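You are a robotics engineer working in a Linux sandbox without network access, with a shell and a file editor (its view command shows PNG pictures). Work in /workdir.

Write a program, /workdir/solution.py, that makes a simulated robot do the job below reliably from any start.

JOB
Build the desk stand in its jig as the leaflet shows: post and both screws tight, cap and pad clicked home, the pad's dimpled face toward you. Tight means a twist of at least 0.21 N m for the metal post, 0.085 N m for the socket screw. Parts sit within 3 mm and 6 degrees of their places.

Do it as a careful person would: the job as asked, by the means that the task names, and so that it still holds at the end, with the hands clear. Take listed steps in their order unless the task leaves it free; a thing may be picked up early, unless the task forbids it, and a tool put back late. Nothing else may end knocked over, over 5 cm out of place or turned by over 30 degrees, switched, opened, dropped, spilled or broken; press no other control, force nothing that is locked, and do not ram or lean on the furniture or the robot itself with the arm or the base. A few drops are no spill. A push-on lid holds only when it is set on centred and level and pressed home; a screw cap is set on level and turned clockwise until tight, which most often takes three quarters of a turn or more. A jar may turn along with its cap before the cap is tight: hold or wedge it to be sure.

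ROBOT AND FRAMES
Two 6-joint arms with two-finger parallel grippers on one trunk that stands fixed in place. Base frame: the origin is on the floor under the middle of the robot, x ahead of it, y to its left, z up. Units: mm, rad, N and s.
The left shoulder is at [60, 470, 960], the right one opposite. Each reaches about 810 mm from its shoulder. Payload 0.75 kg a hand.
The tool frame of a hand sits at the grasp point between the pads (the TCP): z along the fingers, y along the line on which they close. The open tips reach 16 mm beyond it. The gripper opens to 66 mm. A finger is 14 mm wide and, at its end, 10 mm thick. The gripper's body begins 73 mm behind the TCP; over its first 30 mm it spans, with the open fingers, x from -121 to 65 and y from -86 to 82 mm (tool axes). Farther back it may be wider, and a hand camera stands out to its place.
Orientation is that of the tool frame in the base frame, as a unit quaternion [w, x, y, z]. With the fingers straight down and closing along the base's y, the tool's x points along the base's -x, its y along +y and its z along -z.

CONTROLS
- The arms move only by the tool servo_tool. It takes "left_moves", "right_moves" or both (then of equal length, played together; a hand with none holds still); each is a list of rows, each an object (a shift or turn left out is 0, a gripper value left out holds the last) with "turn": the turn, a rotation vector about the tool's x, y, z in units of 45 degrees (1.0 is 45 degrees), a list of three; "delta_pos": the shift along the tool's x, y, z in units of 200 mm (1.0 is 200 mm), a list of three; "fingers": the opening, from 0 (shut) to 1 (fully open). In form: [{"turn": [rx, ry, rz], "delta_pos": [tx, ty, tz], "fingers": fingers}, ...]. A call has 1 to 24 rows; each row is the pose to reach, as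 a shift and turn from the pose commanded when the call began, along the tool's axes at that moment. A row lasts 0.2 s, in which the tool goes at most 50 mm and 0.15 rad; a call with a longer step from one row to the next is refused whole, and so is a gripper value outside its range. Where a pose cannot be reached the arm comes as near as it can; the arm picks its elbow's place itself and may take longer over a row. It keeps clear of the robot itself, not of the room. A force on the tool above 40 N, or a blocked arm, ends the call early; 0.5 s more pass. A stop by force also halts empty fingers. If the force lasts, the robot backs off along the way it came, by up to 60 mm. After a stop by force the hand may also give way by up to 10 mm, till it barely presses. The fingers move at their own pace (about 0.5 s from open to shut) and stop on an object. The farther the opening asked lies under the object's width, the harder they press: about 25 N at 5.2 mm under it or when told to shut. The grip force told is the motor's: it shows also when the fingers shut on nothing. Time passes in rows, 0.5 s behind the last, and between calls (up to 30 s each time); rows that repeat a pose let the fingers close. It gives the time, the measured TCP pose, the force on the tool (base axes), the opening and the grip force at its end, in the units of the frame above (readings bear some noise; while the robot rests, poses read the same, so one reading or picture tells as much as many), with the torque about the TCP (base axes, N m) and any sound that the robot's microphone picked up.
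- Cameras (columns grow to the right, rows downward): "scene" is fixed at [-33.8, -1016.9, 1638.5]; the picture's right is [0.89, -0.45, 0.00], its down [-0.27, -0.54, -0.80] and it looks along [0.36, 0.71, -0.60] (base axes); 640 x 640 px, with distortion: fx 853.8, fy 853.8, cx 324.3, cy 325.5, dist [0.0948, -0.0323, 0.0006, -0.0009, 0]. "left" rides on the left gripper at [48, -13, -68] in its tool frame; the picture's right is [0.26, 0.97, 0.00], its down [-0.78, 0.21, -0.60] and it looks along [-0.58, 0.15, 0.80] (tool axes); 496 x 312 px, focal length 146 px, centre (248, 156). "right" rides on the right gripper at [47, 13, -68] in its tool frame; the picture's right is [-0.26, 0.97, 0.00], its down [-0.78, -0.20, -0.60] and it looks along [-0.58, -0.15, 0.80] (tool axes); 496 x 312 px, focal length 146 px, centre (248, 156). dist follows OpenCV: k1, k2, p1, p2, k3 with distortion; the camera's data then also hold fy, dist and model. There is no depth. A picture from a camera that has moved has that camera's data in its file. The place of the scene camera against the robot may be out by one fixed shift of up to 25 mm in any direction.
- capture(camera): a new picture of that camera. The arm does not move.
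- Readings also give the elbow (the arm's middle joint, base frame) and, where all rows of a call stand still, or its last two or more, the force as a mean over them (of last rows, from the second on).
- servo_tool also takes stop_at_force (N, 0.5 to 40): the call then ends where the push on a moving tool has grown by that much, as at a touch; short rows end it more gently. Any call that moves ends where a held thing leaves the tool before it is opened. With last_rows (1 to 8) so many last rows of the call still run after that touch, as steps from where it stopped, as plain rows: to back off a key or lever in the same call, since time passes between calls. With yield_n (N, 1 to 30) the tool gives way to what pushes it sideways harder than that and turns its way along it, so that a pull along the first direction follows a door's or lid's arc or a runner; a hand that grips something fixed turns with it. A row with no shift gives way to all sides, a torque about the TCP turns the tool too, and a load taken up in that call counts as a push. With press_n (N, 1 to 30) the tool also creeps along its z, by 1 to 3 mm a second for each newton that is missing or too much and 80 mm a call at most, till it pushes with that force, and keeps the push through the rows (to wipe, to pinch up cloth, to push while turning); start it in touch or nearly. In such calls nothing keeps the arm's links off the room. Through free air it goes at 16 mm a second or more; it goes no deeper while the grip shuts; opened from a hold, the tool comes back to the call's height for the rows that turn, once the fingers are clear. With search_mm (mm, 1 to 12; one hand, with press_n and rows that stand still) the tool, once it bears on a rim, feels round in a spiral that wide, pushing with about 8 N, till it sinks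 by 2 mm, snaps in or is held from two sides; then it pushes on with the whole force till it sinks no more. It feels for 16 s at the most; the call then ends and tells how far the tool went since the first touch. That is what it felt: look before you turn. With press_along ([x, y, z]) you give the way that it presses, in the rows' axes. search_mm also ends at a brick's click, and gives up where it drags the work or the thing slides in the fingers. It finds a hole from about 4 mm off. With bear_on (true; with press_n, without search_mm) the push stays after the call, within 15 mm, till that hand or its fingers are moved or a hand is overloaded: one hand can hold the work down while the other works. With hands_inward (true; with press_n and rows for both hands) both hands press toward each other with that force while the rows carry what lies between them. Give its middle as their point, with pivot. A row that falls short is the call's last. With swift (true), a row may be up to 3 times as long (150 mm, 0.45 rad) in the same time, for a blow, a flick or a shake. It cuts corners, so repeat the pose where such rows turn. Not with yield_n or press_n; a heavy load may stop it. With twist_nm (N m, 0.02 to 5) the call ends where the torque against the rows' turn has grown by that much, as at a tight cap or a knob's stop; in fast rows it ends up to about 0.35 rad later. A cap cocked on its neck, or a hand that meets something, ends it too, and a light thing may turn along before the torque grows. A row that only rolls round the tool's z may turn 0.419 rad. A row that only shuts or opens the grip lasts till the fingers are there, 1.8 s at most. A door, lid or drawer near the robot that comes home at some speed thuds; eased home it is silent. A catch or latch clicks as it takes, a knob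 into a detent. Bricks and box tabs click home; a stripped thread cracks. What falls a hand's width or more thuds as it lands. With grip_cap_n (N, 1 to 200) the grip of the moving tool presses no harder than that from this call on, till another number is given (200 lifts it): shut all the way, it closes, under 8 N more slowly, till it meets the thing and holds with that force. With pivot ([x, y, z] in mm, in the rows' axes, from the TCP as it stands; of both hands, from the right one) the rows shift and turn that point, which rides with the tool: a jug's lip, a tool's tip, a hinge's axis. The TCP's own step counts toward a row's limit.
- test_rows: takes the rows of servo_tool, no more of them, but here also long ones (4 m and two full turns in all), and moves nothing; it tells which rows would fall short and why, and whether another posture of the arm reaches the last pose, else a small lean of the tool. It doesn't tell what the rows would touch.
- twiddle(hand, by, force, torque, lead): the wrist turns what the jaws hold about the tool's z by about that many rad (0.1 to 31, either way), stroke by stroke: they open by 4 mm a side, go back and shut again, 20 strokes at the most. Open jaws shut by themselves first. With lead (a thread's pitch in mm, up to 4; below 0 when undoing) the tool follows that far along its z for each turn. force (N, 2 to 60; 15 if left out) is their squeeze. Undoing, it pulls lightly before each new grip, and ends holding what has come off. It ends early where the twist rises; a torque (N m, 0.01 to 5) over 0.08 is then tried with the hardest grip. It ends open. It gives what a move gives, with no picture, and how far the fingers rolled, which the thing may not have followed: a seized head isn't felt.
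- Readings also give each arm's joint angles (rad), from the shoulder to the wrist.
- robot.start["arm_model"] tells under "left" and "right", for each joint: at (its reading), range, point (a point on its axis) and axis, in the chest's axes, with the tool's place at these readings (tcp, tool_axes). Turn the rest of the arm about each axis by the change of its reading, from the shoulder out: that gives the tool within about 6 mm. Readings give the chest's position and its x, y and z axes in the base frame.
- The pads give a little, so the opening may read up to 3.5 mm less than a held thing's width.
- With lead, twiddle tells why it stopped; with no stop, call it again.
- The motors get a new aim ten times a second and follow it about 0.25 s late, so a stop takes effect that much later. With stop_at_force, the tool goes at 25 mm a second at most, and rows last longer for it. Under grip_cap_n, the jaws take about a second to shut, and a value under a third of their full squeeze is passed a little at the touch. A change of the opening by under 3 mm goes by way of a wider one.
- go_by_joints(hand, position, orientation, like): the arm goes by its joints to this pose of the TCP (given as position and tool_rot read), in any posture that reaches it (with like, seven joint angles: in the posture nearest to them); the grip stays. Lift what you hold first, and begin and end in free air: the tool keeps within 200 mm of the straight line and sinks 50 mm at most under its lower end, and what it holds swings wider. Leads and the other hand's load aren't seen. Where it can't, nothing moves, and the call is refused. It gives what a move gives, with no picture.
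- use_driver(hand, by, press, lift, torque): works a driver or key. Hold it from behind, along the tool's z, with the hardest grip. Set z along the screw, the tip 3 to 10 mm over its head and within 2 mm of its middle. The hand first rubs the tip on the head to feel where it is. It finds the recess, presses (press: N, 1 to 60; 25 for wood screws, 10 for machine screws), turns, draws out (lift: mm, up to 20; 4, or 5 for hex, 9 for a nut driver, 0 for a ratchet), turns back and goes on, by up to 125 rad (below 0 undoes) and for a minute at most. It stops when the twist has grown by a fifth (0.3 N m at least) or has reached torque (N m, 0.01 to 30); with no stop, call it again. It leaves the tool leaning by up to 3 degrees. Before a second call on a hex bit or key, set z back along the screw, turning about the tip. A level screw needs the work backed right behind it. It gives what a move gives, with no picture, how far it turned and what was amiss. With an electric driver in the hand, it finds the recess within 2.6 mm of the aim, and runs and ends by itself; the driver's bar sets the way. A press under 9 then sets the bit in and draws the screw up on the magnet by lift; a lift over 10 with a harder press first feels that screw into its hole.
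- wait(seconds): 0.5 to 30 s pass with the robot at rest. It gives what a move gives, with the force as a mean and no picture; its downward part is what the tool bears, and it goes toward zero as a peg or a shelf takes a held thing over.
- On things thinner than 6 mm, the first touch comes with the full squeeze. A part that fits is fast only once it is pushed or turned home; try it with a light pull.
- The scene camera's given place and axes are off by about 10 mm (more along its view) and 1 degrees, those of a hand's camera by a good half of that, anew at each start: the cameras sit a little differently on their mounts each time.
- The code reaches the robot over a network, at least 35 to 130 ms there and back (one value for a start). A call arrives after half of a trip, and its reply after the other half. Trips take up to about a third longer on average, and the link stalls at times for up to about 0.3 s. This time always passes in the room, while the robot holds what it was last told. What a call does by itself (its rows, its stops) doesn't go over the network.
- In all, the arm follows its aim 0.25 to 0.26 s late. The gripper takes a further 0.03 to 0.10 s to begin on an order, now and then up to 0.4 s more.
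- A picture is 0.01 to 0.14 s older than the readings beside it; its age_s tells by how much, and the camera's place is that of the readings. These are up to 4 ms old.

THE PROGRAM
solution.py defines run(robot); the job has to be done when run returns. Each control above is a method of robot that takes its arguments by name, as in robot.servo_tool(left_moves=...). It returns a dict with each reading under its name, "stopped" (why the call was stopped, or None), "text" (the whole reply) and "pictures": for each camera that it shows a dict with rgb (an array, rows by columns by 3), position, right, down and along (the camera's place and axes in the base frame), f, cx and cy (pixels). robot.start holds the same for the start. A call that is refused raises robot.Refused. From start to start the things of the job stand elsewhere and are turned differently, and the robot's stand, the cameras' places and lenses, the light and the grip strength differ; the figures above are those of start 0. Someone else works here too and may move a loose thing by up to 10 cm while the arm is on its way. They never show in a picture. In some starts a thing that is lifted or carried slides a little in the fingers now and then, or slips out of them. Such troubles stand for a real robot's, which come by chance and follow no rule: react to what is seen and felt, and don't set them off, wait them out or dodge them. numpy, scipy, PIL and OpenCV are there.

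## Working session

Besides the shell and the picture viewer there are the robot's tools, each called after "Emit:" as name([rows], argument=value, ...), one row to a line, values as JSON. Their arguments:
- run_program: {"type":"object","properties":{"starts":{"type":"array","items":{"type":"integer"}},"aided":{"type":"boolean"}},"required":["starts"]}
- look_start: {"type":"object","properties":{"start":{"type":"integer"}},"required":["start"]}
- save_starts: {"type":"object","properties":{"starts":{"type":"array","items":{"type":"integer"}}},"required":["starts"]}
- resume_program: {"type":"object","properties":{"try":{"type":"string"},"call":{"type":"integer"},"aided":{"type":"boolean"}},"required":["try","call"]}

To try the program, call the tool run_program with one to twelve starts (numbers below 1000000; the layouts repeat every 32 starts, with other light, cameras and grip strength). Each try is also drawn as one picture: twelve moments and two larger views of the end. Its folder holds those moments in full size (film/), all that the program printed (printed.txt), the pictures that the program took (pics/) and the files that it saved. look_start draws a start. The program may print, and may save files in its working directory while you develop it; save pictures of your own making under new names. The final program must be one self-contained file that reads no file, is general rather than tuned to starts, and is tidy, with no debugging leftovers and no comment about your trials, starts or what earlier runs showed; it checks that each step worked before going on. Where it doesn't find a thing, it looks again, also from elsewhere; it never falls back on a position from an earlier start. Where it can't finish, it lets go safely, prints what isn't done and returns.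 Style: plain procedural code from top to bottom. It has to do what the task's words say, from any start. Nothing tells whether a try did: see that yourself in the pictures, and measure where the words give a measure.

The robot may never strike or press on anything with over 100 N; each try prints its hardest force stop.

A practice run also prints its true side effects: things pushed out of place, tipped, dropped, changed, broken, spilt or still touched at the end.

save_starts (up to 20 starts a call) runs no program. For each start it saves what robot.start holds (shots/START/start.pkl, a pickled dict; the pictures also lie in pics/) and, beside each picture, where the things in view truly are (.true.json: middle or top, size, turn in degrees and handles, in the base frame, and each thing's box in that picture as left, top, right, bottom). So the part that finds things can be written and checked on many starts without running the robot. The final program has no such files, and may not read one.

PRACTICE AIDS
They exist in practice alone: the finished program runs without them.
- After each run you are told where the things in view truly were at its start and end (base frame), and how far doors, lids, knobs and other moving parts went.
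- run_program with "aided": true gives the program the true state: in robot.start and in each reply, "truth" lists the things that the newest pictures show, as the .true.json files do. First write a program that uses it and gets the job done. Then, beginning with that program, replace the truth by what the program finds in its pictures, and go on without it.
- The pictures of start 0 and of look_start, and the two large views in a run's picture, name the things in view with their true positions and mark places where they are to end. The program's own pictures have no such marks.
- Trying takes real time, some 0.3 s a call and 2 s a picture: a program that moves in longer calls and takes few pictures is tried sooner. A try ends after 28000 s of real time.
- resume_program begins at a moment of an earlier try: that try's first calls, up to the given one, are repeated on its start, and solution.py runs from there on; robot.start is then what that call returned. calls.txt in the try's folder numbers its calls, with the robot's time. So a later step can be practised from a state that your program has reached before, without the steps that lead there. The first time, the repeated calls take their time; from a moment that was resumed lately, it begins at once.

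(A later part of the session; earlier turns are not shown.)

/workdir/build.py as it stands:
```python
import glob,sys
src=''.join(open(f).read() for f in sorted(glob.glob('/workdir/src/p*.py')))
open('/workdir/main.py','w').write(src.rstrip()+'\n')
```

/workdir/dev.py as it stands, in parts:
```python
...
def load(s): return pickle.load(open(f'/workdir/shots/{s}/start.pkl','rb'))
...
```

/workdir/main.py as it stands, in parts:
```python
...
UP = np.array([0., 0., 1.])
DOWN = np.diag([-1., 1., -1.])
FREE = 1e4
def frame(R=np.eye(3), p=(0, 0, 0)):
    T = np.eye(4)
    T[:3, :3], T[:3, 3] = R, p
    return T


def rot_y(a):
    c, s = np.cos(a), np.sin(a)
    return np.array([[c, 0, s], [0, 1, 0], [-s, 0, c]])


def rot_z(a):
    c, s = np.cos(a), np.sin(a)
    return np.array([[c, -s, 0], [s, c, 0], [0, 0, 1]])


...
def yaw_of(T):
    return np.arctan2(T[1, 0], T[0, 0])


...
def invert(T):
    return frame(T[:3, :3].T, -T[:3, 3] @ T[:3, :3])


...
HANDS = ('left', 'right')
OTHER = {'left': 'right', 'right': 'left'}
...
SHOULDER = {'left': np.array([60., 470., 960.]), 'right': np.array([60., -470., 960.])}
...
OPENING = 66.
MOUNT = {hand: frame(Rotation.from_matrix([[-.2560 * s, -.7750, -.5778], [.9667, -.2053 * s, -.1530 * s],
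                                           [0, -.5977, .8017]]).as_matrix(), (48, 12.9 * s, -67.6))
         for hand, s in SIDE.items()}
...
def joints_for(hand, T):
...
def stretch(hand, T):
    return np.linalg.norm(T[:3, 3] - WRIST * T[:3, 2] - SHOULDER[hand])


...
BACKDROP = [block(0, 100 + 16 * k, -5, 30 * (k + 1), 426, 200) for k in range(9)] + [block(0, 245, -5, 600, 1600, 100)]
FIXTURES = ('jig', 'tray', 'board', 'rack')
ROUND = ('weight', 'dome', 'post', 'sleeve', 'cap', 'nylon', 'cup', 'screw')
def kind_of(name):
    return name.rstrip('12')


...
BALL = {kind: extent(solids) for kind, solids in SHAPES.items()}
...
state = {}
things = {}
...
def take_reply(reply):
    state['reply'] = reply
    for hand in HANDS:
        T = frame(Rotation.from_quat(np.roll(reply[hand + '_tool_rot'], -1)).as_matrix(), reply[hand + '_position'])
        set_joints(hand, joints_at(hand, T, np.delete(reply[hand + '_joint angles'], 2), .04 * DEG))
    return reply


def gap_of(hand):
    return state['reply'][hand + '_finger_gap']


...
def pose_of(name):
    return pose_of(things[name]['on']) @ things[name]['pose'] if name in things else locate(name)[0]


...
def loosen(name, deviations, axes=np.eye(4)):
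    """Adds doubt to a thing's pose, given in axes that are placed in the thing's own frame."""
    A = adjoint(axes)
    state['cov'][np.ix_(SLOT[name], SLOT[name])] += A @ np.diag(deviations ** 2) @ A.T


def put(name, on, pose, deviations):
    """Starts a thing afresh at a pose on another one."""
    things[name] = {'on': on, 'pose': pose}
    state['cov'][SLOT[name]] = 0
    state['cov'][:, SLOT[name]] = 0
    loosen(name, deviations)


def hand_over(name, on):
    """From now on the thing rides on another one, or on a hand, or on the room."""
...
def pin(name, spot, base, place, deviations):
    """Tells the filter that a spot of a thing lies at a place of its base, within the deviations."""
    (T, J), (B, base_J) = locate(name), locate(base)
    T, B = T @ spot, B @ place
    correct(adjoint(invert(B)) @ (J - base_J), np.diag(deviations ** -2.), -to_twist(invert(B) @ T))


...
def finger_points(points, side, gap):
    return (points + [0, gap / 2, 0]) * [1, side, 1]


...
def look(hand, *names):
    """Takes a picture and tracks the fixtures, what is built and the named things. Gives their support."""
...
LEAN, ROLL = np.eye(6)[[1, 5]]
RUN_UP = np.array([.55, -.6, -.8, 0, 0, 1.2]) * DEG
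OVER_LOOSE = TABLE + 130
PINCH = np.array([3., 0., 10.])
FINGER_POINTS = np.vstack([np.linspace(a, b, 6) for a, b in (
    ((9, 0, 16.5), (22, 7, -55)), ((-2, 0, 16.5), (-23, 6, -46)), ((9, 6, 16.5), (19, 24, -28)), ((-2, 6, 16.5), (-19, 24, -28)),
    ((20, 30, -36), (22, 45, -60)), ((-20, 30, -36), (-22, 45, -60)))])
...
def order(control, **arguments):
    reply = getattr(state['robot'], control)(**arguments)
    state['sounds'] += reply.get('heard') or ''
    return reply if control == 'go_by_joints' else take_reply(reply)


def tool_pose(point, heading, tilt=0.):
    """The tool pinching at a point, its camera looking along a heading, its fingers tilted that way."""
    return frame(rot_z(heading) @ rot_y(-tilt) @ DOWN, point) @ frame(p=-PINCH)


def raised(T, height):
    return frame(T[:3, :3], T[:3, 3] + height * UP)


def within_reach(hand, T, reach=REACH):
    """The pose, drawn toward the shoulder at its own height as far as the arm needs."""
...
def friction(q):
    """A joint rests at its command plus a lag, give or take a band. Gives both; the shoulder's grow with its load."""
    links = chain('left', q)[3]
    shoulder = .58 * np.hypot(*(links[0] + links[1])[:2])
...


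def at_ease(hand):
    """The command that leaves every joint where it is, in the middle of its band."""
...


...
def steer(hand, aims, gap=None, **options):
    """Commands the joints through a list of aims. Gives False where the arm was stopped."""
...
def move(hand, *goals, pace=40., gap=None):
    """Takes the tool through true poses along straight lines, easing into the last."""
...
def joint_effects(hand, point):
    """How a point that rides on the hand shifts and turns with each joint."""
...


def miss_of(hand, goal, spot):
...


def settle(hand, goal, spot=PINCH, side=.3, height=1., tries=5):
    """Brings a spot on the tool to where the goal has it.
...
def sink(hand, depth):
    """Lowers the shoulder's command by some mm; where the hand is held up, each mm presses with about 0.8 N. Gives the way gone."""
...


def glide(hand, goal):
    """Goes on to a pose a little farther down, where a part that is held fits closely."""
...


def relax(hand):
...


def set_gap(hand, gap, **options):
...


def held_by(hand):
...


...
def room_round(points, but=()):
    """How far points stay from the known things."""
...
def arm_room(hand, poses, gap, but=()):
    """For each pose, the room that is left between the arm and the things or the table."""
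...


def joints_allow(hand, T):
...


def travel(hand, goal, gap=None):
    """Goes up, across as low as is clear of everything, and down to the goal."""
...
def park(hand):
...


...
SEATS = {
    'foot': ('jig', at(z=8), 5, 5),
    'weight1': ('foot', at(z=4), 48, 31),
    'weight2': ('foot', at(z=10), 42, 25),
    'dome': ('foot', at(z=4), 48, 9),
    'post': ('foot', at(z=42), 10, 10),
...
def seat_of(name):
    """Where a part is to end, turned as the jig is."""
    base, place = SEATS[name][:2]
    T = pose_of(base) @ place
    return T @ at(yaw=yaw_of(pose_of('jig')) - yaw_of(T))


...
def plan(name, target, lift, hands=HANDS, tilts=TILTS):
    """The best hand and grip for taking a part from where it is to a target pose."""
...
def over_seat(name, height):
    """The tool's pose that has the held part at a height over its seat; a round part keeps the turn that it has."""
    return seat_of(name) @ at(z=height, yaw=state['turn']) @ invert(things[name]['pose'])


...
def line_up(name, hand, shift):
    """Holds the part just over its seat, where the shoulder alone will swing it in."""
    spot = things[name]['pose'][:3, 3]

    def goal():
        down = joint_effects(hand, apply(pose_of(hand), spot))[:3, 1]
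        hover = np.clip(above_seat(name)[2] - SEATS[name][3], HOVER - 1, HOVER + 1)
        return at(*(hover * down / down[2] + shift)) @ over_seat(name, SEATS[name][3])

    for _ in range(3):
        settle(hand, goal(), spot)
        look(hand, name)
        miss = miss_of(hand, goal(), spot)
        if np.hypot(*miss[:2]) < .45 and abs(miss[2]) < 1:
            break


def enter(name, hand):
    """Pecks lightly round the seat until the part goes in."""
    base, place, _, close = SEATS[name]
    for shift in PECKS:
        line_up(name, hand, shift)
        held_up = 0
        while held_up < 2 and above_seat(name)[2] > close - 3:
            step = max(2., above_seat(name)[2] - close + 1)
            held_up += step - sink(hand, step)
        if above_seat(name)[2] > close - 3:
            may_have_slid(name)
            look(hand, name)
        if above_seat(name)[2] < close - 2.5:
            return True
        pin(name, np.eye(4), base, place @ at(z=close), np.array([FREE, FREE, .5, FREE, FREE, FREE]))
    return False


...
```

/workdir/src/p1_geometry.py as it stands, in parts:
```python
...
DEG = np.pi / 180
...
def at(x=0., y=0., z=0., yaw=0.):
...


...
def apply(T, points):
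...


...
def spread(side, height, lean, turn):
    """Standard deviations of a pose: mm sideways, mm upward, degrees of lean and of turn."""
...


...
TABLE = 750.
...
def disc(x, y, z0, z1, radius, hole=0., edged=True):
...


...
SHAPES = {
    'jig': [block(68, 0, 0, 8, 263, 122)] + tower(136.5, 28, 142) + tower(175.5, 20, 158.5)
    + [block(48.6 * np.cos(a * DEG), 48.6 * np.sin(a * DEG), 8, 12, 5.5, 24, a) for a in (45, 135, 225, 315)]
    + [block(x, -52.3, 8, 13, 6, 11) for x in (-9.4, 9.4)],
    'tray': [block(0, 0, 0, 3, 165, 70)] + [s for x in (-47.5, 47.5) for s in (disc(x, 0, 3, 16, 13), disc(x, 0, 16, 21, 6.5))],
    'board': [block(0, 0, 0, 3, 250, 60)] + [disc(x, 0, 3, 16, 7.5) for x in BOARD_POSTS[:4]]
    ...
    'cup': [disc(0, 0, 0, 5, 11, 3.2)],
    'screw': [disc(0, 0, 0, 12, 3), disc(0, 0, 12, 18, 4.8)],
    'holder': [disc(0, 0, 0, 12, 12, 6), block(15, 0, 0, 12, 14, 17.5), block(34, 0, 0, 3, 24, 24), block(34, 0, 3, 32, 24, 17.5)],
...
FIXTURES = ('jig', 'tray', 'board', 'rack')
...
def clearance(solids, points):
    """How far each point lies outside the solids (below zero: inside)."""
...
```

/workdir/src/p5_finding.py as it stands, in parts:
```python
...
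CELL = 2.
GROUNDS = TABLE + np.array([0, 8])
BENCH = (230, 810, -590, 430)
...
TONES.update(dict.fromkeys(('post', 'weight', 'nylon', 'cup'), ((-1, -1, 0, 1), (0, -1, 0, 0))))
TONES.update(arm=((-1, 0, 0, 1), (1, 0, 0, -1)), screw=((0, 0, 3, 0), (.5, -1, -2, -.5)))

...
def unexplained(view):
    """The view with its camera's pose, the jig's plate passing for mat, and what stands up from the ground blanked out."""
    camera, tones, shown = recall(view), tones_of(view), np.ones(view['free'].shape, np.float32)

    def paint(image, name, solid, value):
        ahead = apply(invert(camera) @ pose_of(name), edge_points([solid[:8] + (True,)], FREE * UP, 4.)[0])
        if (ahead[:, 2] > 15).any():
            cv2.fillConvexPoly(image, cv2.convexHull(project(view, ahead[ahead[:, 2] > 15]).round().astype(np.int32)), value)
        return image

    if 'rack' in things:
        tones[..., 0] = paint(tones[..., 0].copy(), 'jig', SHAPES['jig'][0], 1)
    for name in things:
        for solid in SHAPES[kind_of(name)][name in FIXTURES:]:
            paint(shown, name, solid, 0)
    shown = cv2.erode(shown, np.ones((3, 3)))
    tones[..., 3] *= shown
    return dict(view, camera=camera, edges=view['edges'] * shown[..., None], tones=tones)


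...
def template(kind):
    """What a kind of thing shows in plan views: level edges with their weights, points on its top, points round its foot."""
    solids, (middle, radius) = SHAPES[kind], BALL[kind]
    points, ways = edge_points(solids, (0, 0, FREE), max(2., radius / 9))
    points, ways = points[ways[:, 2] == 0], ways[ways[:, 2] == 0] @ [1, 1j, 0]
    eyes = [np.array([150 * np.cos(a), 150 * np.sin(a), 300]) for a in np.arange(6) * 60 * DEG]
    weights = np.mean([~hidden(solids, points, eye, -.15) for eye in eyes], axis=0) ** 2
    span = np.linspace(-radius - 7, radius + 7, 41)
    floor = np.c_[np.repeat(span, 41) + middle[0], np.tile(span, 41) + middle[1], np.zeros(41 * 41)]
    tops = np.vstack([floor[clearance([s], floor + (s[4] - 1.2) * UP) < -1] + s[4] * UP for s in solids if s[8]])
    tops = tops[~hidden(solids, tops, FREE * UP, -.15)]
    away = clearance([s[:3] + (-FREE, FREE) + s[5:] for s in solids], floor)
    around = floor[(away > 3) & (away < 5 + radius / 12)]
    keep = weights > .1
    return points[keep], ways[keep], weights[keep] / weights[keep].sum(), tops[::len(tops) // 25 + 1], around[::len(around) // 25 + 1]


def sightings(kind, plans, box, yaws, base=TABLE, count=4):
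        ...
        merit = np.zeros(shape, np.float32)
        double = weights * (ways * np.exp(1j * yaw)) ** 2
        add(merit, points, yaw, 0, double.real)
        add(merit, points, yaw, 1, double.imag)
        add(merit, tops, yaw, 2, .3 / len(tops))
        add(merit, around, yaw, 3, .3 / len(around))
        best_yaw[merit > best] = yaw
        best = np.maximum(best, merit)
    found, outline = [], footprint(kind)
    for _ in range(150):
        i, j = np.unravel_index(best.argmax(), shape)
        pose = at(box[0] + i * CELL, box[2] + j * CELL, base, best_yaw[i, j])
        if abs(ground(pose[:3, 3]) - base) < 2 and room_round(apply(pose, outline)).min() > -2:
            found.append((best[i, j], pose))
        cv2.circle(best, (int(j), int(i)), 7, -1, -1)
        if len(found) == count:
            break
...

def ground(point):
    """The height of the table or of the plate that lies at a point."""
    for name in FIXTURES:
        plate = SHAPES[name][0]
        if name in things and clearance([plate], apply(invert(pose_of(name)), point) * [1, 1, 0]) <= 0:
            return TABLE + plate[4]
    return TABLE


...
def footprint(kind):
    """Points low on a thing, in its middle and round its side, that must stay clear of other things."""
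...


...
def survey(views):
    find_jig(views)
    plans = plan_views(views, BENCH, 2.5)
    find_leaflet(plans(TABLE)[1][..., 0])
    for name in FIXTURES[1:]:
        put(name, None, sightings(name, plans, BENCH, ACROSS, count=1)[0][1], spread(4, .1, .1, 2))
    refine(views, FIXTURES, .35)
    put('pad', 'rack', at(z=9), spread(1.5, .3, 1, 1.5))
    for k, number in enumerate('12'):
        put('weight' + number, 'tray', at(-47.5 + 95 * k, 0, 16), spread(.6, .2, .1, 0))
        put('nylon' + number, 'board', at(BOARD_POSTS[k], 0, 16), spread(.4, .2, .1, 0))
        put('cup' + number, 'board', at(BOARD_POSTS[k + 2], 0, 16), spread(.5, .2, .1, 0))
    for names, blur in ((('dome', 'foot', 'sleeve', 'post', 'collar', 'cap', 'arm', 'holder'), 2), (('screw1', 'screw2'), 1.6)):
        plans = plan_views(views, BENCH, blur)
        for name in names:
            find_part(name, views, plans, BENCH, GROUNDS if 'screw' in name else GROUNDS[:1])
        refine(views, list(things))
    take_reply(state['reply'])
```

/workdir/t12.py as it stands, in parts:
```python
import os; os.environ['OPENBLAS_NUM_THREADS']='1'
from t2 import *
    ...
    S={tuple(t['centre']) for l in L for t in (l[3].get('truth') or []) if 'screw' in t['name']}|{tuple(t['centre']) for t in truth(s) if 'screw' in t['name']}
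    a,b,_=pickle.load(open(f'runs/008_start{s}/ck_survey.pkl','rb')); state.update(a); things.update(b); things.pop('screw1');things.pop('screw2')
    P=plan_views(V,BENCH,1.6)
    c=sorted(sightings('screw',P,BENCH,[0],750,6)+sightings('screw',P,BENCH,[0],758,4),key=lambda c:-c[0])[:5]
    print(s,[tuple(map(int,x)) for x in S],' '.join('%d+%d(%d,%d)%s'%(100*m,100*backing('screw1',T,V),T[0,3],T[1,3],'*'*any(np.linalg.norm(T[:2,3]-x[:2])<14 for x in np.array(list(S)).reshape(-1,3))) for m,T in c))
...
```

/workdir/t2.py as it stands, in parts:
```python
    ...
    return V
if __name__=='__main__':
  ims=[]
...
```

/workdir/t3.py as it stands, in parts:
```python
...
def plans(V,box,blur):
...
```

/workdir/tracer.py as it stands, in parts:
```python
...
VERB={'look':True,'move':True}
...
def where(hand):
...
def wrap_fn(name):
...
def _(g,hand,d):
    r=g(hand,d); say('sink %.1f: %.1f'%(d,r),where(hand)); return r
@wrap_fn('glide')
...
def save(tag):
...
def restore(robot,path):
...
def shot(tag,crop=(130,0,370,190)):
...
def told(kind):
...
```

View /workdir/v/a.png

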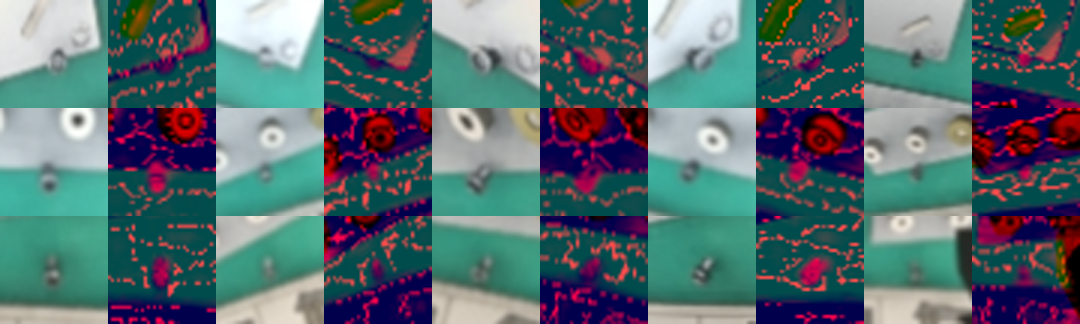

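```bash
cd /workdir; python - <<'E'
s=open('src/p1_geometry.py').read()
s=s.replace("disc(0, 0, 12, 18, 4.8)]","disc(0, 0, 12, 18, 4.8, 2.7)]")
open('src/p1_geometry.py','w').write(s)
s=open('src/p5_finding.py').read()
s=s.replace("""    if 'rack' in things:
        tones[..., 0] = paint(tones[..., 0].copy(), 'jig', SHAPES['jig'][0], 1)
""","""    for name in FIXTURES if 'rack' in things else ():
        tones[..., 0] = paint(tones[..., 0].copy(), name, SHAPES[name][0], 1)
""").replace("the jig's plate passing for mat","the plates passing for mat")
s=s.replace("GROUNDS = TABLE + np.array([0, 8])","GROUNDS = TABLE + np.array([0, 3, 8])")
a=s.index("    found, outline = [], footprint(kind)"); b=s.index("def ground(")
s=s[:a]+'''    best[cv2.blur(plans(TABLE)[1][..., 0], (border, border)) < .15] = -1
    found, cross = [], 4 * np.vstack([np.eye(3), -np.eye(3)])
    for _ in range(80):
        i, j = np.unravel_index(best.argmax(), shape)
        pose = at(box[0] + i * CELL, box[2] + j * CELL, base, best_yaw[i, j])
        if any(ground(point) == base for point in apply(pose, cross)) and room_round(apply(pose, footprint(kind))).min() > -2:
            found.append((best[i, j], pose))
        cv2.circle(best, (int(j), int(i)), 7, -1, -1)
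        if len(found) == count:
            break
    return found


'''+s[b:]
s=s.replace("screw=((0, 0, 3, 0), (.5, -1, -2, -.5))","screw=((0, 0, 3, 0), (0, -1, -1, 0))")
s=s.replace("    tops = np.vstack([floor[clearance([s], floor","    tops = np.vstack([floor[clearance([s[:6] + (s[6] * (kind != 'screw'),) + s[7:]], floor") if 0 else s
open('src/p5_finding.py','w').write(s)
E
python build.py; sed -i "s/sightings('screw',P,BENCH,\[0\],750,6)+sightings('screw',P,BENCH,\[0\],758,4),key=lambda c:-c\[0\])\[:5\]/sightings('screw',P,BENCH,[0],750,10)+sightings('screw',P,BENCH,[0],758,5)+sightings('screw',P,BENCH,[0],753,3),key=lambda c:-c[0]-1.5*backing('screw1',c[1],V))[:5]/" t12.py
(python -u t12.py 0 1 2 3 4 5 > o1.txt 2>&1 &); python -u t12.py 6 7 8 9 10 11 > o2.txt 2>&1; sleep 10; cat o1.txt o2.txt | grep -v '^\[759' | sed 's/\[.*\]//'
cat > t13.py <<'E'
import os; os.environ['OPENBLAS_NUM_THREADS']='1'
from t2 import *
SC={0:[(596,127),(497,26)],1:[(266,40),(520,-230)],2:[(446,-106),(500,100)],3:[(456,-54),(564,108)],4:[(500,100),(556,142)],5:[(502,-250),(610,132)],6:[(424,-66),(538,-226)],7:[(468,-2),(570,-142)],8:[(446,-54),(500,100)],9:[(468,-228),(466,-182)],10:[(320,32),(446,-184)],11:[(338,-198),(620,-150)]}
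def world(s):
    a,b,_=pickle.load(open(f'runs/008_start{s}/ck_survey.pkl','rb')); state.clear(); things.clear(); state.update(a); things.update(b)
    for k in (0,1): put('screw%d'%(k+1),None,at(*SC[s][k],ground(np.r_[SC[s][k],750])),spread(1,1,1,1))
    if s==9: put('arm',None,at(670,-372,750,-25*DEG),spread(1,1,1,1))
if __name__=='__main__':
  for s in map(int,sys.argv[1:]):
    world(s); o=[]
    for name in SEATS:
        w=plan(name,seat_of(name),SEATS[name][2]+10)
        o.append(name[:3]+name[-1:]*name[-1].isdigit()+(':-' if w is None else ':%s%d/%d'%(w['hand'][0],w['cost'],round(np.arccos(-w['grip'][2,2])/DEG))))
        put(name,SEATS[name][0],SEATS[name][1]@at(z=-5*(name=='post')-6*('screw' in name)),spread(1,1,1,1))
        if 'weight' in name: things.pop(name)
    print(s,pose_of('jig')[:2,3].round(),' '.join(x if s==0 else x.split(':')[1] for x in o))
E
python t13.py 0 1 2 3 4 5 6 7 8 9 10 11
```

```text
0  69+39(498,28) 69+32(598,128)* 37+33(474,14) 34+30(354,-38) 37+28(578,-466)
1  92+44(266,40)* 64+35(518,-230)* 42+26(460,-356) 31+39(304,4) 42+23(306,64)
2  79+47(446,-106) 51+55(346,26)* 28+38(304,60) 44+22(482,-272) 30+31(412,116)
3  83+40(456,-54) 80+34(564,108)* 41+28(420,-34) 34+25(544,-416) 43+21(460,-518)
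4  59+40(346,-4)* 70+29(558,142) 42+40(304,-40) 41+30(306,-236) 36+33(304,-38)
5  68+39(500,-250) 55+35(610,132)* 34+36(308,-46) 44+25(310,12) 51+21(512,-452)
6  77+49(424,-66) 50+35(540,-226)* 31+41(360,-38) 36+32(358,-36) 35+31(540,264)
7  50+34(470,-2)* 48+31(576,-146) 45+31(574,-146) 39+31(354,18) 36+33(468,-2)*
8  59+48(320,-2)* 71+40(446,-54) 31+36(300,66) 35+31(448,-372) 27+37(300,6)
9  68+41(466,-182) 71+34(468,-228) 35+39(306,-44) 41+28(306,16) 44+25(518,-424)
10  90+46(320,32) 47+44(446,-184) 37+36(356,-40) 42+32(358,-234) 40+32(506,-344)
11  75+40(338,-200) 36+36(354,-44) 34+35(356,-44) 42+28(358,-236) 41+25(620,-150)*
0 [416. -45.] foo:l3/24 wei1:l4/18 wei2:l3/18 dom:l2/24 pos:l1/24 sle:l2/24 col:r2/6 cap:r2/6 nyl1:l6/36 arm:r3/12 cup1:r6/30 nyl2:r10/36 scr1:l6/36 hol:r3/24 cup2:r5/24 scr2:- pad:r0/0
1 [363.   5.] l1/6 l2/0 l2/6 l1/6 l0/6 l1/6 - r3/6 l4/24 r2/12 r4/24 r6/30 r2/0 r3/12 r3/12 r2/0 r0/0
2 [361.  60.] l1/0 l2/0 l1/12 l0/0 l0/6 l1/18 r4/24 r3/24 l2/6 r2/6 l3/18 l5/30 r4/12 r2/0 l5/30 l6/24 r0/0
3 [363. -94.] r1/18 l5/24 l3/24 l2/24 l2/30 l3/36 r2/0 r2/12 r4/24 r6/12 r3/6 r4/12 r3/6 r2/12 r2/0 - r1/0
4 [362. -41.] l1/12 l3/12 l2/12 l1/12 l1/18 l1/18 r3/0 r2/0 l5/30 r2/0 r5/24 r7/30 l5/30 r4/24 r4/18 l12/48 r0/0
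5 [368. -47.] l2/12 l3/12 l2/12 l1/18 r1/18 l1/18 r2/12 r2/0 l5/30 r7/24 r5/24 r6/30 r2/0 r3/0 r4/18 l12/48 r1/0
6 [418. -38.] l2/24 l4/18 l3/18 l2/18 l2/30 l2/24 r2/12 r2/12 l6/36 r2/0 r6/30 r10/36 - r2/0 r5/24 r2/0 r1/0
7 [412. -44.] l2/18 l4/18 l3/18 l2/18 l1/24 l3/30 r3/12 r2/6 l6/36 r3/0 r5/24 r7/30 l7/36 r2/0 r4/18 r3/18 r0/0
8 [358.   8.] l1/0 l2/0 l1/0 l1/0 l2/18 l2/24 r2/12 r2/12 l4/18 r7/18 l4/24 l7/36 r3/6 r3/12 r5/24 l9/36 r0/0
9 [364. -44.] l2/12 l3/12 l2/12 l1/12 r0/12 l3/30 r2/12 r3/6 l5/30 - r5/24 r6/30 r2/0 r2/0 r4/18 r2/12 r0/0
10 [415. -41.] l2/18 l4/18 l3/18 l2/18 l1/24 l2/24 r2/6 r2/6 l6/36 r2/0 r7/30 r11/36 r2/6 r3/12 r5/24 - r0/0
11 [415. -43.] l2/18 l5/18 l3/18 l2/18 l3/36 l2/24 r3/6 r2/6 l6/36 r2/0 r5/24 r7/24 r3/12 r2/6 r4/18 r5/24 -
```

```bash
cd /workdir; cp -r src src_ctx4; cat > src/p6_handling.py <<'E'
# ---------------------------------------------------------------- choosing a grip

ALL_ROUND, LENGTHWISE, CROSSWISE = range(24), (0, 12), (6, 18)
# Where a part may be pinched: along it, the fingertips' height on it, its width there, the headings, the cost.
GRIPS = {
    'foot': [(0, 16, 15.6, ALL_ROUND, 0)],
    'weight': [(0, 0, 56, ALL_ROUND, 0)],
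    'dome': [(0, 25, 39, ALL_ROUND, 0)],
    'post': [(0, 63, 32, ALL_ROUND, 0), (0, 91, 21.2, ALL_ROUND, 1)],
    'sleeve': [(0, 59, 40, ALL_ROUND, 0)],
    'collar': [(0, 3, 42, ALL_ROUND, 0), (50, 19, 10.2, ALL_ROUND, 30)],
    'cap': [(0, 2, 39.2, ALL_ROUND, 0)],
    'nylon': [(0, -3, 24, ALL_ROUND, 0)],
    'arm': [(35, 2, 17.5, LENGTHWISE, 0), (89, 19, 10.2, ALL_ROUND, 30)],
    'cup': [(0, -.5, 22, ALL_ROUND, 0)],
    'screw': [(0, 12, 9.6, ALL_ROUND, 0)],
    'holder': [(34, 13, 17.5, LENGTHWISE, 0), (0, 2, 24, ALL_ROUND, 2), (34, 17, 24, CROSSWISE, 3)],
    'pad': [(0, 90, 8, LENGTHWISE, 0), (0, 70, 8, LENGTHWISE, 1)],
}
# Where each part ends: on what, where on it, how far above that its way is free, and where it begins to fit closely.
SEATS = {
    'foot': ('jig', at(z=8), 5, 5),
    'weight1': ('foot', at(z=4), 48, 31),
    'weight2': ('foot', at(z=10), 42, 25),
    'dome': ('foot', at(z=4), 48, 9),
    'post': ('foot', at(z=42), 10, 10),
    'sleeve': ('post', at(), 111, 81),
    'collar': ('post', at(z=81.7), 30, 30),
    'cap': ('post', at(z=102), 9, 9),
    'nylon1': ('collar', at(50, 0, 12), 19, 19),
    'arm': ('collar', at(50, 0, 14), 17, 17),
    'cup1': ('collar', at(50, 0, 26), 5, 5),
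    'nylon2': ('arm', at(89, 0, 12), 20, 20),
    'screw1': ('collar', at(50, 0, 25), 7, 7),
    'holder': ('arm', at(89, 0, 14), 18, 18),
    'cup2': ('arm', at(89, 0, 26), 6, 6),
    'screw2': ('arm', at(89, 0, 25), 7, 7),
    'pad': ('holder', at(34, 0, 14), 18, 18),
}
HEADINGS = np.arange(0, 360, 15) * DEG
TILTS = np.array([0, 6, 12, 18, 24, 30, 36, 42, 48, -12, -24]) * DEG
RELAY_COST = 5


def upright(T):
    return at(*T[:3, 3], yaw_of(T))


def seat_of(name):
    """Where a part is to end, turned as the jig is."""
    base, place = SEATS[name][:2]
    T, jig = pose_of(base) @ place, pose_of('jig')
    way = (apply(jig, np.array([FORKS[name], 0, 0])) - T[:3, 3])[:2] if name in FORKS else jig[:2, 0]
    return T @ at(yaw=np.arctan2(way[1], way[0]) - yaw_of(T))


def wide_for(width):
    return min(OPENING, width + 18)


def lift_for(name):
    return 45 if name == 'pad' else 25


@functools.cache
def grips_on(kind):
    """The tool's poses on a part, its widths and the costs, in rows that differ only by their heading."""
    grips, widths, costs = [], [], []
    for along, tips, width, headings, cost in GRIPS[kind]:
        fingers = np.vstack([finger_points(FINGER_POINTS, side, width + 4) for side in (-1, 1)])
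        for tilt in TILTS:
            grips.append([tool_pose((along, 0, tips + 6.8 * np.cos(tilt) + 4.3 * abs(np.sin(tilt))), way, tilt) for way in HEADINGS])
            widths.append(width)
            costs.append([cost + (tilt / .5) ** 2 if k in headings and clearance(SHAPES[kind], apply(grip, fingers)).min() > 0 else FREE
                          for k, grip in enumerate(grips[-1])])
    return np.array(grips), widths, np.array(costs)


def efforts(name, pose, lift, spare=18):
    """For each hand and grip, what it costs to hold a part at a pose and to lift it from there; FREE where it can't."""
    grips, widths, own = grips_on(kind_of(name))
    costs = np.full((len(HANDS), *own.shape), FREE)
    for h, hand in enumerate(HANDS):
        for row, poses in enumerate(pose @ grips):
            able = [k for k, T in enumerate(poses) if own[row, k] < FREE and joints_allow(hand, T) and joints_allow(hand, raised(T, lift))]
            if able:
                room = np.minimum(*(arm_room(hand, [raised(T, up) for T in poses[able]], min(OPENING, widths[row] + spare), [name])
                                    for up in (0, lift)))
                for k, free in zip(able, room):
                    q, far = joints_for(hand, poses[k]), max(0, stretch(hand, poses[k]) - 545)
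                    if free > 0:
                        costs[h, row, k] = (q[5] / 2.2) ** 2 + (q[3] / .8) ** 2 + 6 / (free + 1) + (far / 25) ** 2
    return costs


def best_way(name, taking, giving, precise=False):
    """The cheapest hand and grip for a carry. A round part may arrive at any turn."""
    grips, widths, own = grips_on(kind_of(name))
    if precise:
        eyes = (grips @ MOUNT['right'])[..., :3, 3]
        giving = giving + own + (np.arctan2(np.hypot(eyes[..., 0], eyes[..., 1]), eyes[..., 2]) / .7) ** 2
    taking = taking + (0 if precise else np.minimum(own, 2 + own / 8))
    total = taking + (giving.min(2, keepdims=True) if kind_of(name) in ROUND else giving)
    h, row, k = np.unravel_index(total.argmin(), total.shape)
    turn = HEADINGS[giving[h, row].argmin()] - HEADINGS[k] if kind_of(name) in ROUND else 0
    return {'cost': total[h, row, k], 'hand': HANDS[h], 'grip': grips[row, k], 'width': widths[row], 'turn': turn}


def free_spots(name):
    """Places on the mat, clear of everything, that lie well for one hand or for both."""
    points = np.array([(x, y, TABLE + 9) for x in range(260, 540, 15) for y in range(-450, 400, 15)], float)
    radius = 30 + np.hypot(*footprint(kind_of(name))[:, :2].T).max() * (.5 if kind_of(name) in ('arm', 'collar', 'holder') else 1)
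    cells = ((points[:, :2] - BENCH[::2]) / CELL).astype(int)
    mat = cv2.blur(state['mat'], (int(radius),) * 2)[tuple(cells.T)]
    points = points[(mat > .8) & (room_round(points, [name]) > radius - 15) & (room_round(points - 8 * UP, [name]) > 8)]
    far = np.array([np.maximum(np.hypot(*(points - SHOULDER[hand])[:, :2].T), 400) for hand in HANDS])
    spots = []
    for order_of_merit in (far[0], far[1], far.max(0), far.max(0), far.max(0)):
        apart = [p for p in points[np.argsort(order_of_merit)] if all(np.linalg.norm(p - other) > 70 for other in spots)]
        spots += apart[:1]
    return [at(x, y, TABLE) for x, y, _ in spots]


def plan_carry(name, direct=True):
    """The way to take a part to its seat, or else to a spot from which that goes better. Gives the way and that spot."""
    kind = kind_of(name)
    taking = efforts(name, upright(pose_of(name)), lift_for(name))
    giving = efforts(name, raised(seat_of(name), 2), SEATS[name][2] + 8, 6)
    best, best_spot = best_way(name, taking, giving + FREE * (not direct), True), None
    for spot in free_spots(name) if best['cost'] > RELAY_COST + 5 and kind != 'pad' else ():
        for yaw in [0] if kind in ROUND else np.arange(0, 360, 45) * DEG:
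            pose = spot @ at(yaw=yaw) @ at(*-BALL[kind][0][:2])
            there = efforts(name, pose, lift_for(name))
            way = best_way(name, taking, there)
            way['cost'] = way['cost'] / 2 + RELAY_COST + best_way(name, there, giving, True)['cost']
            if way['cost'] < best['cost']:
                best, best_spot = way, pose
    if best['cost'] >= FREE / 2:
        raise RuntimeError('no grip reaches the ' + name)
    return best, best_spot


# ---------------------------------------------------------------- handling

HOVER = 3.
PECKS = [np.array([r * np.cos(a), r * np.sin(a), 0]) for r, a in [(0, 0)] * 2 + [(.7 + .08 * k, 2.4 * k) for k in range(12)]]
STROKE = 2.5


def grip_pose(name, way, height=0.):
    return within_reach(way['hand'], raised(upright(pose_of(name)) @ way['grip'], height))


def approach(name, way):
    """Brings the open hand over a part. Gives how well the part shows there."""
    hand, kind = way['hand'], kind_of(name)
    clear = max(s[4] for s in SHAPES[kind]) - apply(way['grip'], PINCH)[2] + 7
    park(OTHER[hand])
    travel(hand, grip_pose(name, way, clear + 30), gap=wide_for(way['width']))
    if things[name]['on'] is None:
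        loosen(name, spread(2.5, .1, .1, 0 if kind in ROUND else 2))
    first = look(hand, name)[name] or 0
    move(hand, grip_pose(name, way, clear + 6), pace=20)
    return max(first, look(hand, name)[name] or 0)


def pick(name, way):
    hand = way['hand']
    height = pose_of(hand)[2, 3] - grip_pose(name, way)[2, 3]
    move(hand, grip_pose(name, way, height - 4), grip_pose(name, way, 3), pace=12)
    look(hand, name)
    settle(hand, grip_pose(name, way), side=.6, height=.7)
    set_gap(hand, 0)
    if not -5 < gap_of(hand) - way['width'] < 3:
        raise RuntimeError('the fingers missed the ' + name)
    hand_over(name, hand)
    things[name]['width'] = way['width']
    loosen(name, np.array([.7, 2, .4, 2 * DEG, 1.5 * DEG, 2 * DEG]), invert(things[name]['pose']) @ frame(p=PINCH))
    pin(name, way['grip'] @ frame(p=PINCH), hand, frame(p=PINCH), np.array([FREE, .2, FREE, .7 * DEG, FREE, FREE]))
    move(hand, within_reach(hand, raised(pose_of(hand), lift_for(name))), pace=10)
    look_at_load(hand)


def look_at_load(hand):
    """Looks how the held part lies in the fingers, where it may have slid."""
    name = held_by(hand)
    for slide in (1, 5):
        loosen(name, np.array([.5 * slide, .1, .5 * slide, .5 * DEG, 3 * DEG * slide ** .6, .5 * DEG]),
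               invert(things[name]['pose']) @ frame(p=PINCH))
        if (look(hand, name)[name] or 0) > .3:
            break


def bear_down(hand, push, way=12):
    """Sinks until the hand is held up by a push."""
    held_up, start = 0, pose_of(hand)[2, 3]
    while held_up < push / STIFFNESS and start - pose_of(hand)[2, 3] < way:
        held_up += 2 - sink(hand, 2)


def open_and_rise(hand, width):
    set_gap(hand, min(OPENING, width + 14))
    move(hand, within_reach(hand, raised(pose_of(hand), 35)), pace=12)


def set_down(name, way, spot):
    hand = way['hand']

    def over(height):
        return spot @ at(z=height, yaw=way['turn']) @ invert(things[name]['pose'])

    travel(hand, over(20))
    look_at_load(hand)
    settle(hand, over(3), side=2, tries=2)
    bear_down(hand, 1.2)
    put(name, None, at(*pose_of(name)[:2, 3], spot[2, 3], yaw_of(pose_of(name))), spread(3, .1, .1, 3))
    open_and_rise(hand, way['width'])
    look(hand, name)


def over_seat(name, height):
    """The tool's pose that has the held part at a height over its seat; a round part keeps the turn that it has."""
    return seat_of(name) @ at(z=height, yaw=state['turn']) @ invert(things[name]['pose'])


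def above_seat(name):
    seat = seat_of(name)
    return rot_z(yaw_of(seat)) @ apply(invert(seat), pose_of(name)[:3, 3])


def bring(name, way):
    hand, (_, _, free, close) = way['hand'], SEATS[name]
    state['turn'] = way['turn']
    travel(hand, within_reach(hand, over_seat(name, free + 25)))
    may_have_shifted()
    look_at_load(hand)
    move(hand, over_seat(name, free + 9), pace=10)
    look(hand, name)
    if free > close:
        move(hand, over_seat(name, free + 4), over_seat(name, close + 7), pace=8)
        look(hand, name)


def may_have_shifted():
    """The stand has play in its nest, and the collar turns on the post."""
    for name, deviations in (('foot', spread(.3, 0, .05, .3)), ('collar', spread(.1, .1, .4, 1.2)), ('arm', spread(.2, .1, .3, .8))):
        if name in state['built']:
            loosen(name, deviations)


def line_up(name, hand, shift):
    """Holds the part just over its seat, where the shoulder alone will swing it in."""
    spot = things[name]['pose'][:3, 3]

    def goal():
        down = joint_effects(hand, apply(pose_of(hand), spot))[:3, 1]
        hover = np.clip(above_seat(name)[2] - SEATS[name][3], HOVER - 1, HOVER + 1)
        return at(*(hover * down / down[2] + shift)) @ over_seat(name, SEATS[name][3])

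    for _ in range(3):
        settle(hand, goal(), spot)
        look(hand, name)
        miss = miss_of(hand, goal(), spot)
        if np.hypot(*miss[:2]) < .45 and abs(miss[2]) < 1:
            break


def enter(name, hand):
    """Pecks lightly round the seat until the part goes in."""
    base, place, _, close = SEATS[name]
    for shift in PECKS:
        line_up(name, hand, shift)
        held_up = 0
        while held_up < 2 and above_seat(name)[2] > close - 3.5:
            step = max(2., above_seat(name)[2] - close + 1)
            held_up += step - sink(hand, step)
        if above_seat(name)[2] > close - 3.5:
            may_have_shifted()
            look_at_load(hand)
        if above_seat(name)[2] < close - 2.8:
            return True
    return False


def wiggle(hand, angle):
    """Rolls the wrist to and fro while the hand bears down. Gives how far it sank."""
    aim, height = at_ease(hand) * (1 - LEAN) + joints_for(hand, state['command'][hand]) * LEAN, pose_of(hand)[2, 3]
    for share in (1, -1, 0):
        start = joints_for(hand, state['command'][hand])[5]
        steer(hand, [aim + (roll - aim[5]) * ROLL for roll in np.linspace(start, aim[5] + share * angle, 8)])
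        if height - pose_of(hand)[2, 3] > 1.5:
            break
    return height - pose_of(hand)[2, 3]


def lower(name, hand):
    """Takes the entered part down to its seat, and works it in where it catches."""
    while above_seat(name)[2] > 18:
        height = above_seat(name)[2]
        glide(hand, over_seat(name, height - 9))
        if height - above_seat(name)[2] < 1.5:
            break
    for angle in np.array([1.5, 3, 4.5, 6, 0]) * DEG:
        bear_down(hand, 3, above_seat(name)[2] + 2)
        if above_seat(name)[2] > 0:
            may_have_shifted()
            look_at_load(hand)
        if above_seat(name)[2] < 1.5 or not angle:
            break
        wiggle(hand, angle)
    return above_seat(name)[2] < 1.5


def press_home(hand):
    """Presses harder and harder until the part clicks."""
    state['sounds'], held_up = '', 0
    while 'snap' not in state['sounds'] and held_up < 28 / STIFFNESS:
        held_up += 3 - sink(hand, 3)
    return 'snap' in state['sounds']


def let_go(name, way):
    hand = way['hand']
    base, place = SEATS[name][:2]
    turn = yaw_of(invert(pose_of(base)) @ pose_of(name))
    put(name, base, place @ at(yaw=turn), spread(.5, 1.5, .5, 0 if kind_of(name) in ROUND else 2))
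    open_and_rise(hand, way['width'])
    may_have_shifted()
    return look(hand, name)[name]


def twist_on(hand):
    return -pose_of(hand)[:3, 2] @ state['reply'][hand + '_moment']


def wind_up(hand, torque):
    """Turns on in small steps until the wrist has thrice borne the torque. Gives what it bore."""
    aim, borne = at_ease(hand), []
    while len(borne) < 24 and sum(t > torque for t in borne) < 3:
        aim = aim + 1.5 * DEG * ROLL
        steer(hand, [aim])
        borne.append(twist_on(hand))
    relax(hand)
    return borne


def tighten(name, heights, width, torque, pitch):
    axis = pose_of(name)[:3, 3]
    hand = min(HANDS, key=lambda hand: np.linalg.norm(axis - SHOULDER[hand]))
    spot = np.array([.8, 0, 16.5])

    def grip(lift=0.):
        point = pose_of(name)[:3, 3] + (height + lift) * UP
        out = point - SHOULDER[hand]
        T = frame(rot_z(np.arctan2(out[1], out[0])) @ rot_y(-tilt) @ DOWN, point)
        return T @ at(yaw=-STROKE - joints_for(hand, T @ frame(p=-spot))[5]) @ frame(p=-spot)

    for tilt, height in [(tilt * DEG, height) for tilt in (0, 2, 4, 6, 8) for height in heights]:
        if stretch(hand, grip()) < 575 + 15 * (len(heights) > 1 and height == heights[-1]):
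            break
    clear = max(s[4] for s in SHAPES[kind_of(name)]) - height + 3
    park(OTHER[hand])
    travel(hand, within_reach(hand, grip(clear + 20)), gap=width + 12)
    look(hand, name)
    move(hand, within_reach(hand, grip(clear + 3)), pace=10)
    look(hand, name)
    move(hand, within_reach(hand, grip(clear)), grip(1), pace=10)
    for _ in range(16):
        look(hand, name)
        settle(hand, grip(), spot, .5)
        set_gap(hand, 0)
        rest = at_ease(hand) + friction(state['joints'][hand])[1] * LEAN
        if not steer(hand, [rest + share * (2 * STROKE * ROLL + .1 * DEG * LEAN) for share in np.linspace(0, 1, 37)], twist_nm=torque / 3):
            wind_up(hand, torque)
            break
        set_gap(hand, width + 12)
        steer(hand, [at_ease(hand) - share * 2 * STROKE * ROLL for share in np.linspace(0, 1, 37)])
        things[name]['pose'] = raised(things[name]['pose'], -.6 * pitch)
        loosen(name, spread(.1, .5, 0, 0))
    open_and_rise(hand, width)
    look(hand, name)


E
python - <<'E'
s=open('src/p1_geometry.py').read()
s=s.replace("FIXTURES = (","FORKS = {'arm': 136.5, 'holder': 175.5}\nFIXTURES = (",1)
open('src/p1_geometry.py','w').write(s)
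s=open('src/p4_motion.py').read()
s=s.replace("OVER_LOOSE =","STIFFNESS = .8\nOVER_LOOSE =",1)
s=s.replace('''    return reply if control == 'go_by_joints' else take_reply(reply)
''','''    if control != 'go_by_joints':
        take_reply(reply)
        for hand in HANDS:
            name = held_by(hand)
            if name and gap_of(hand) < things[name]['width'] - 5.5:
                hand_over(name, None)
                raise RuntimeError('the ' + name + ' slipped out')
    return reply
''')
open('src/p4_motion.py','w').write(s)
s=open('src/p5_finding.py').read()
s=s.replace("    take_reply(state['reply'])\n","    state['mat'] = plans(TABLE)[1][..., 0]\n    take_reply(state['reply'])\n")
open('src/p5_finding.py','w').write(s)
E
python build.py; cat > solution.py <<'E'
import sys,os; os.environ['OPENBLAS_NUM_THREADS']='1'; sys.path.insert(0,'/workdir')
import main as M, hooks, pickle
import tracer as tr
from main import *
say=tr.say
def run(robot):
    tr.restore(robot,'/workdir/runs/025_start0/ck_nylon1.pkl'); tr.VERB['move']=False; tr.VERB['look']=False
    put('screw1',None,at(497,27,750),spread(3,.1,.1,0)); put('screw2',None,at(597,127,750),spread(3,.1,.1,0)); state['leaflet']=at(634,-130,750,-90*DEG)
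    state['mat']=np.ones((290,510),np.float32); state['mat'][:35]=0
    for name in ('arm','cup1','nylon2','screw1'):
        way,spot=plan_carry(name)
        if spot is not None and 'nylon' in name: M.RELAY_COST=99; way,spot=plan_carry(name); M.RELAY_COST=5
        h=way['hand']; state['width']=way['width']
        say(name,h,'cost %.1f'%way['cost'],'tilt',round(np.arccos(-way['grip'][2,2])/DEG),spot is not None)
        say('seen',approach(name,way)); pick(name,way); say('gap',gap_of(h))
        bring(name,way); state['way']=way; tr.shot(name); tr.save(name+'_hover')
        ok=enter(name,h); tr.shot(name); say(ok,tr.told(kind_of(name)))
        if not ok: break
        if kind_of(name) not in('nylon','cup'): say('lower',lower(name,h))
        s=let_go(name,way); state['built'].append(name); tr.shot(name); say('end',s,above_seat(name),tr.told(kind_of(name)),tr.told('collar')); tr.save(name)
E
python smoke.py 300 600
```

```text
 (-0.6 -0.7 11.6)
[636] True []
[638] sink 2.0: 2.0 (-0.8 -0.9 9.5)
[640] sink 2.0: 2.0 (-1.0 -1.2 7.5)
[642] sink 2.0: 2.0 (-1.2 -1.4 5.4)
[644] sink 2.0: 2.0 (-1.5 -1.7 3.3)
[646] sink 2.0: 2.0 (-1.7 -2.0 1.2)
[648] sink 2.0: 2.0 (-2.0 -2.2 -0.9)
[650] sink 2.0: 2.0 (-2.2 -2.5 -3.0)
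[650] lower True
[653] end 0.0 [0. 0. 0.] [] []
[653] CK arm
[653] cup1 right cost 6.5 tilt 30 False
[657] seen 0
[666] gap 22
[671] CK cup1_hover
[677] sink 5.0: 5.0 (-0.1 -0.2 4.0)
[679] sink 2.0: 2.0 (-0.3 -0.4 2.0)
[681] sink 2.0: 2.0 (-0.5 -0.6 0.0)
[681] True []
[684] end 0.0 [0. 0. 0.] [] []
[684] CK cup1
 17 sTraceback (most recent call last):
  File "/workdir/smoke.py", line 39, in <module>
    with contextlib.redirect_stdout(out): solution.run(Dummy(int(sys.argv[1]) if len(sys.argv)>1 else 400))
                                          ~~~~~~~~~~~~^^^^^^^^^^^^^^^^^^^^^^^^^^^^^^^^^^^^^^^^^^^^^^^^^^^^^
  File "/workdir/solution.py", line 11, in run
    way,spot=plan_carry(name)
             ~~~~~~~~~~^^^^^^
  File "/workdir/main.py", line 1304, in plan_carry
    raise RuntimeError('no grip reaches the ' + name)
RuntimeError: no grip reaches the nylon2
```

```bash
cd /workdir; cat > /tmp/p.py <<'E'
import os,sys; os.environ['OPENBLAS_NUM_THREADS']='1'; sys.path.insert(0,'/workdir')
from dbg import *
a,b,_=pickle.load(open('/tmp/smoke/ck_cup1.pkl','rb')); state.update(a); things.update(b)
name='nylon2'
t=efforts(name,upright(pose_of(name)),25); g=efforts(name,raised(seat_of(name),2),28,6)
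print(np.minimum(t.min(2),99),np.minimum(g.min(2),99),grips_on('nylon')[2].min(1),[p[:2,3] for p in free_spots(name)])
E
python /tmp/p.py
```

```text
[[99.   99.   99.   99.   99.    2.04  0.86  0.79  2.68 99.    6.07]
 [99.   99.   99.   99.   99.   99.    2.7   2.96 99.   99.   99.  ]] [[99. 99. 99. 99. 99. 99. 99. 99. 99. 99. 99.]
 [99. 99. 99. 99. 99. 99. 99. 99. 99. 99. 99.]] [0.   0.04 0.18 0.39 0.7  1.1  1.58 2.15 2.81 0.18 0.7 ] [array([350., 210.]), array([ 335., -450.]), array([335.,  60.]), array([410.,  60.]), array([335., 135.])]
```

```bash
cd /workdir; python - <<'E'
s=open('src/p6_handling.py').read()
s=s.replace('''    way = (apply(jig, np.array([FORKS[name], 0, 0])) - T[:3, 3])[:2] if name in FORKS else jig[:2, 0]
    return T @ at(yaw=np.arctan2(way[1], way[0]) - yaw_of(T))
''','''    if name in FORKS:
        way = apply(jig, np.array([FORKS[name], 0, 0])) - T[:3, 3]
        return at(*T[:3, 3], np.arctan2(way[1], way[0]))
    return T @ at(yaw=yaw_of(jig) - yaw_of(T))
''')
s=s.replace('''    giving = efforts(name, raised(seat_of(name), 2), SEATS[name][2] + 8, 6)
''','''    lowest = SEATS[name][3] - 5 if kind == 'nylon' else 2
    giving = efforts(name, raised(seat_of(name), lowest), SEATS[name][2] + 10 - lowest, 6)
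''')
s=s.replace('''    base, place = SEATS[name][:2]
    turn = yaw_of(invert(pose_of(base)) @ pose_of(name))
    put(name, base, place @ at(yaw=turn), spread(.5, 1.5, .5, 0 if kind_of(name) in ROUND else 2))
''','''    base, seat = SEATS[name][0], seat_of(name)
    pose = invert(pose_of(base)) @ seat @ at(yaw=yaw_of(invert(seat) @ pose_of(name)))
    put(name, base, pose, spread(.5, 1.5, 1.5, 0 if kind_of(name) in ROUND else 2))
''')
open('src/p6_handling.py','w').write(s)
s=open('tracer.py').read()
s=s.replace("""    r=g(hand,d); say('sink %.1f: %.1f'%(d,r),where(hand)); return r""","""    r=g(hand,d); print('s%.0f:%.1f'%(d,r),end=' '); return r
@wrap_fn('wiggle')
def _(g,hand,a):
    w=where(hand); r=g(hand,a); say(w,'wiggle %.1f: %.1f'%(a/DEG,r),where(hand)); return r
@wrap_fn('line_up')
def _(g,name,hand,shift):
    w=where(hand); g(name,hand,shift); say(w,'lined',where(hand))""")
open('tracer.py','w').write(s)
E
python build.py; python smoke.py 300 400
```

```text
[702] CK nylon2_hover
[706] (0.0 -0.0 29.0) lined (0.2 0.2 24.0)
s5:5.0 s2:2.0 s2:2.0 [712] True []
[715] end 0.0 [ 0.  0. -0.] [] []
[715] CK nylon2
[715] screw1 left cost 6.2 tilt 36 False
[720] seen 0
[732] gap 9.6
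[737] CK screw1_hover
[741] (0.0 -0.0 16.0) lined (0.1 -0.1 11.0)
s5:5.0 s2:2.0 s2:2.0 [747] True []
s2:2.0 s2:2.0 [751] lower True
[754] end 0.0 [-0.  0. -0.] [] []
[754] CK screw1
 29 s
```

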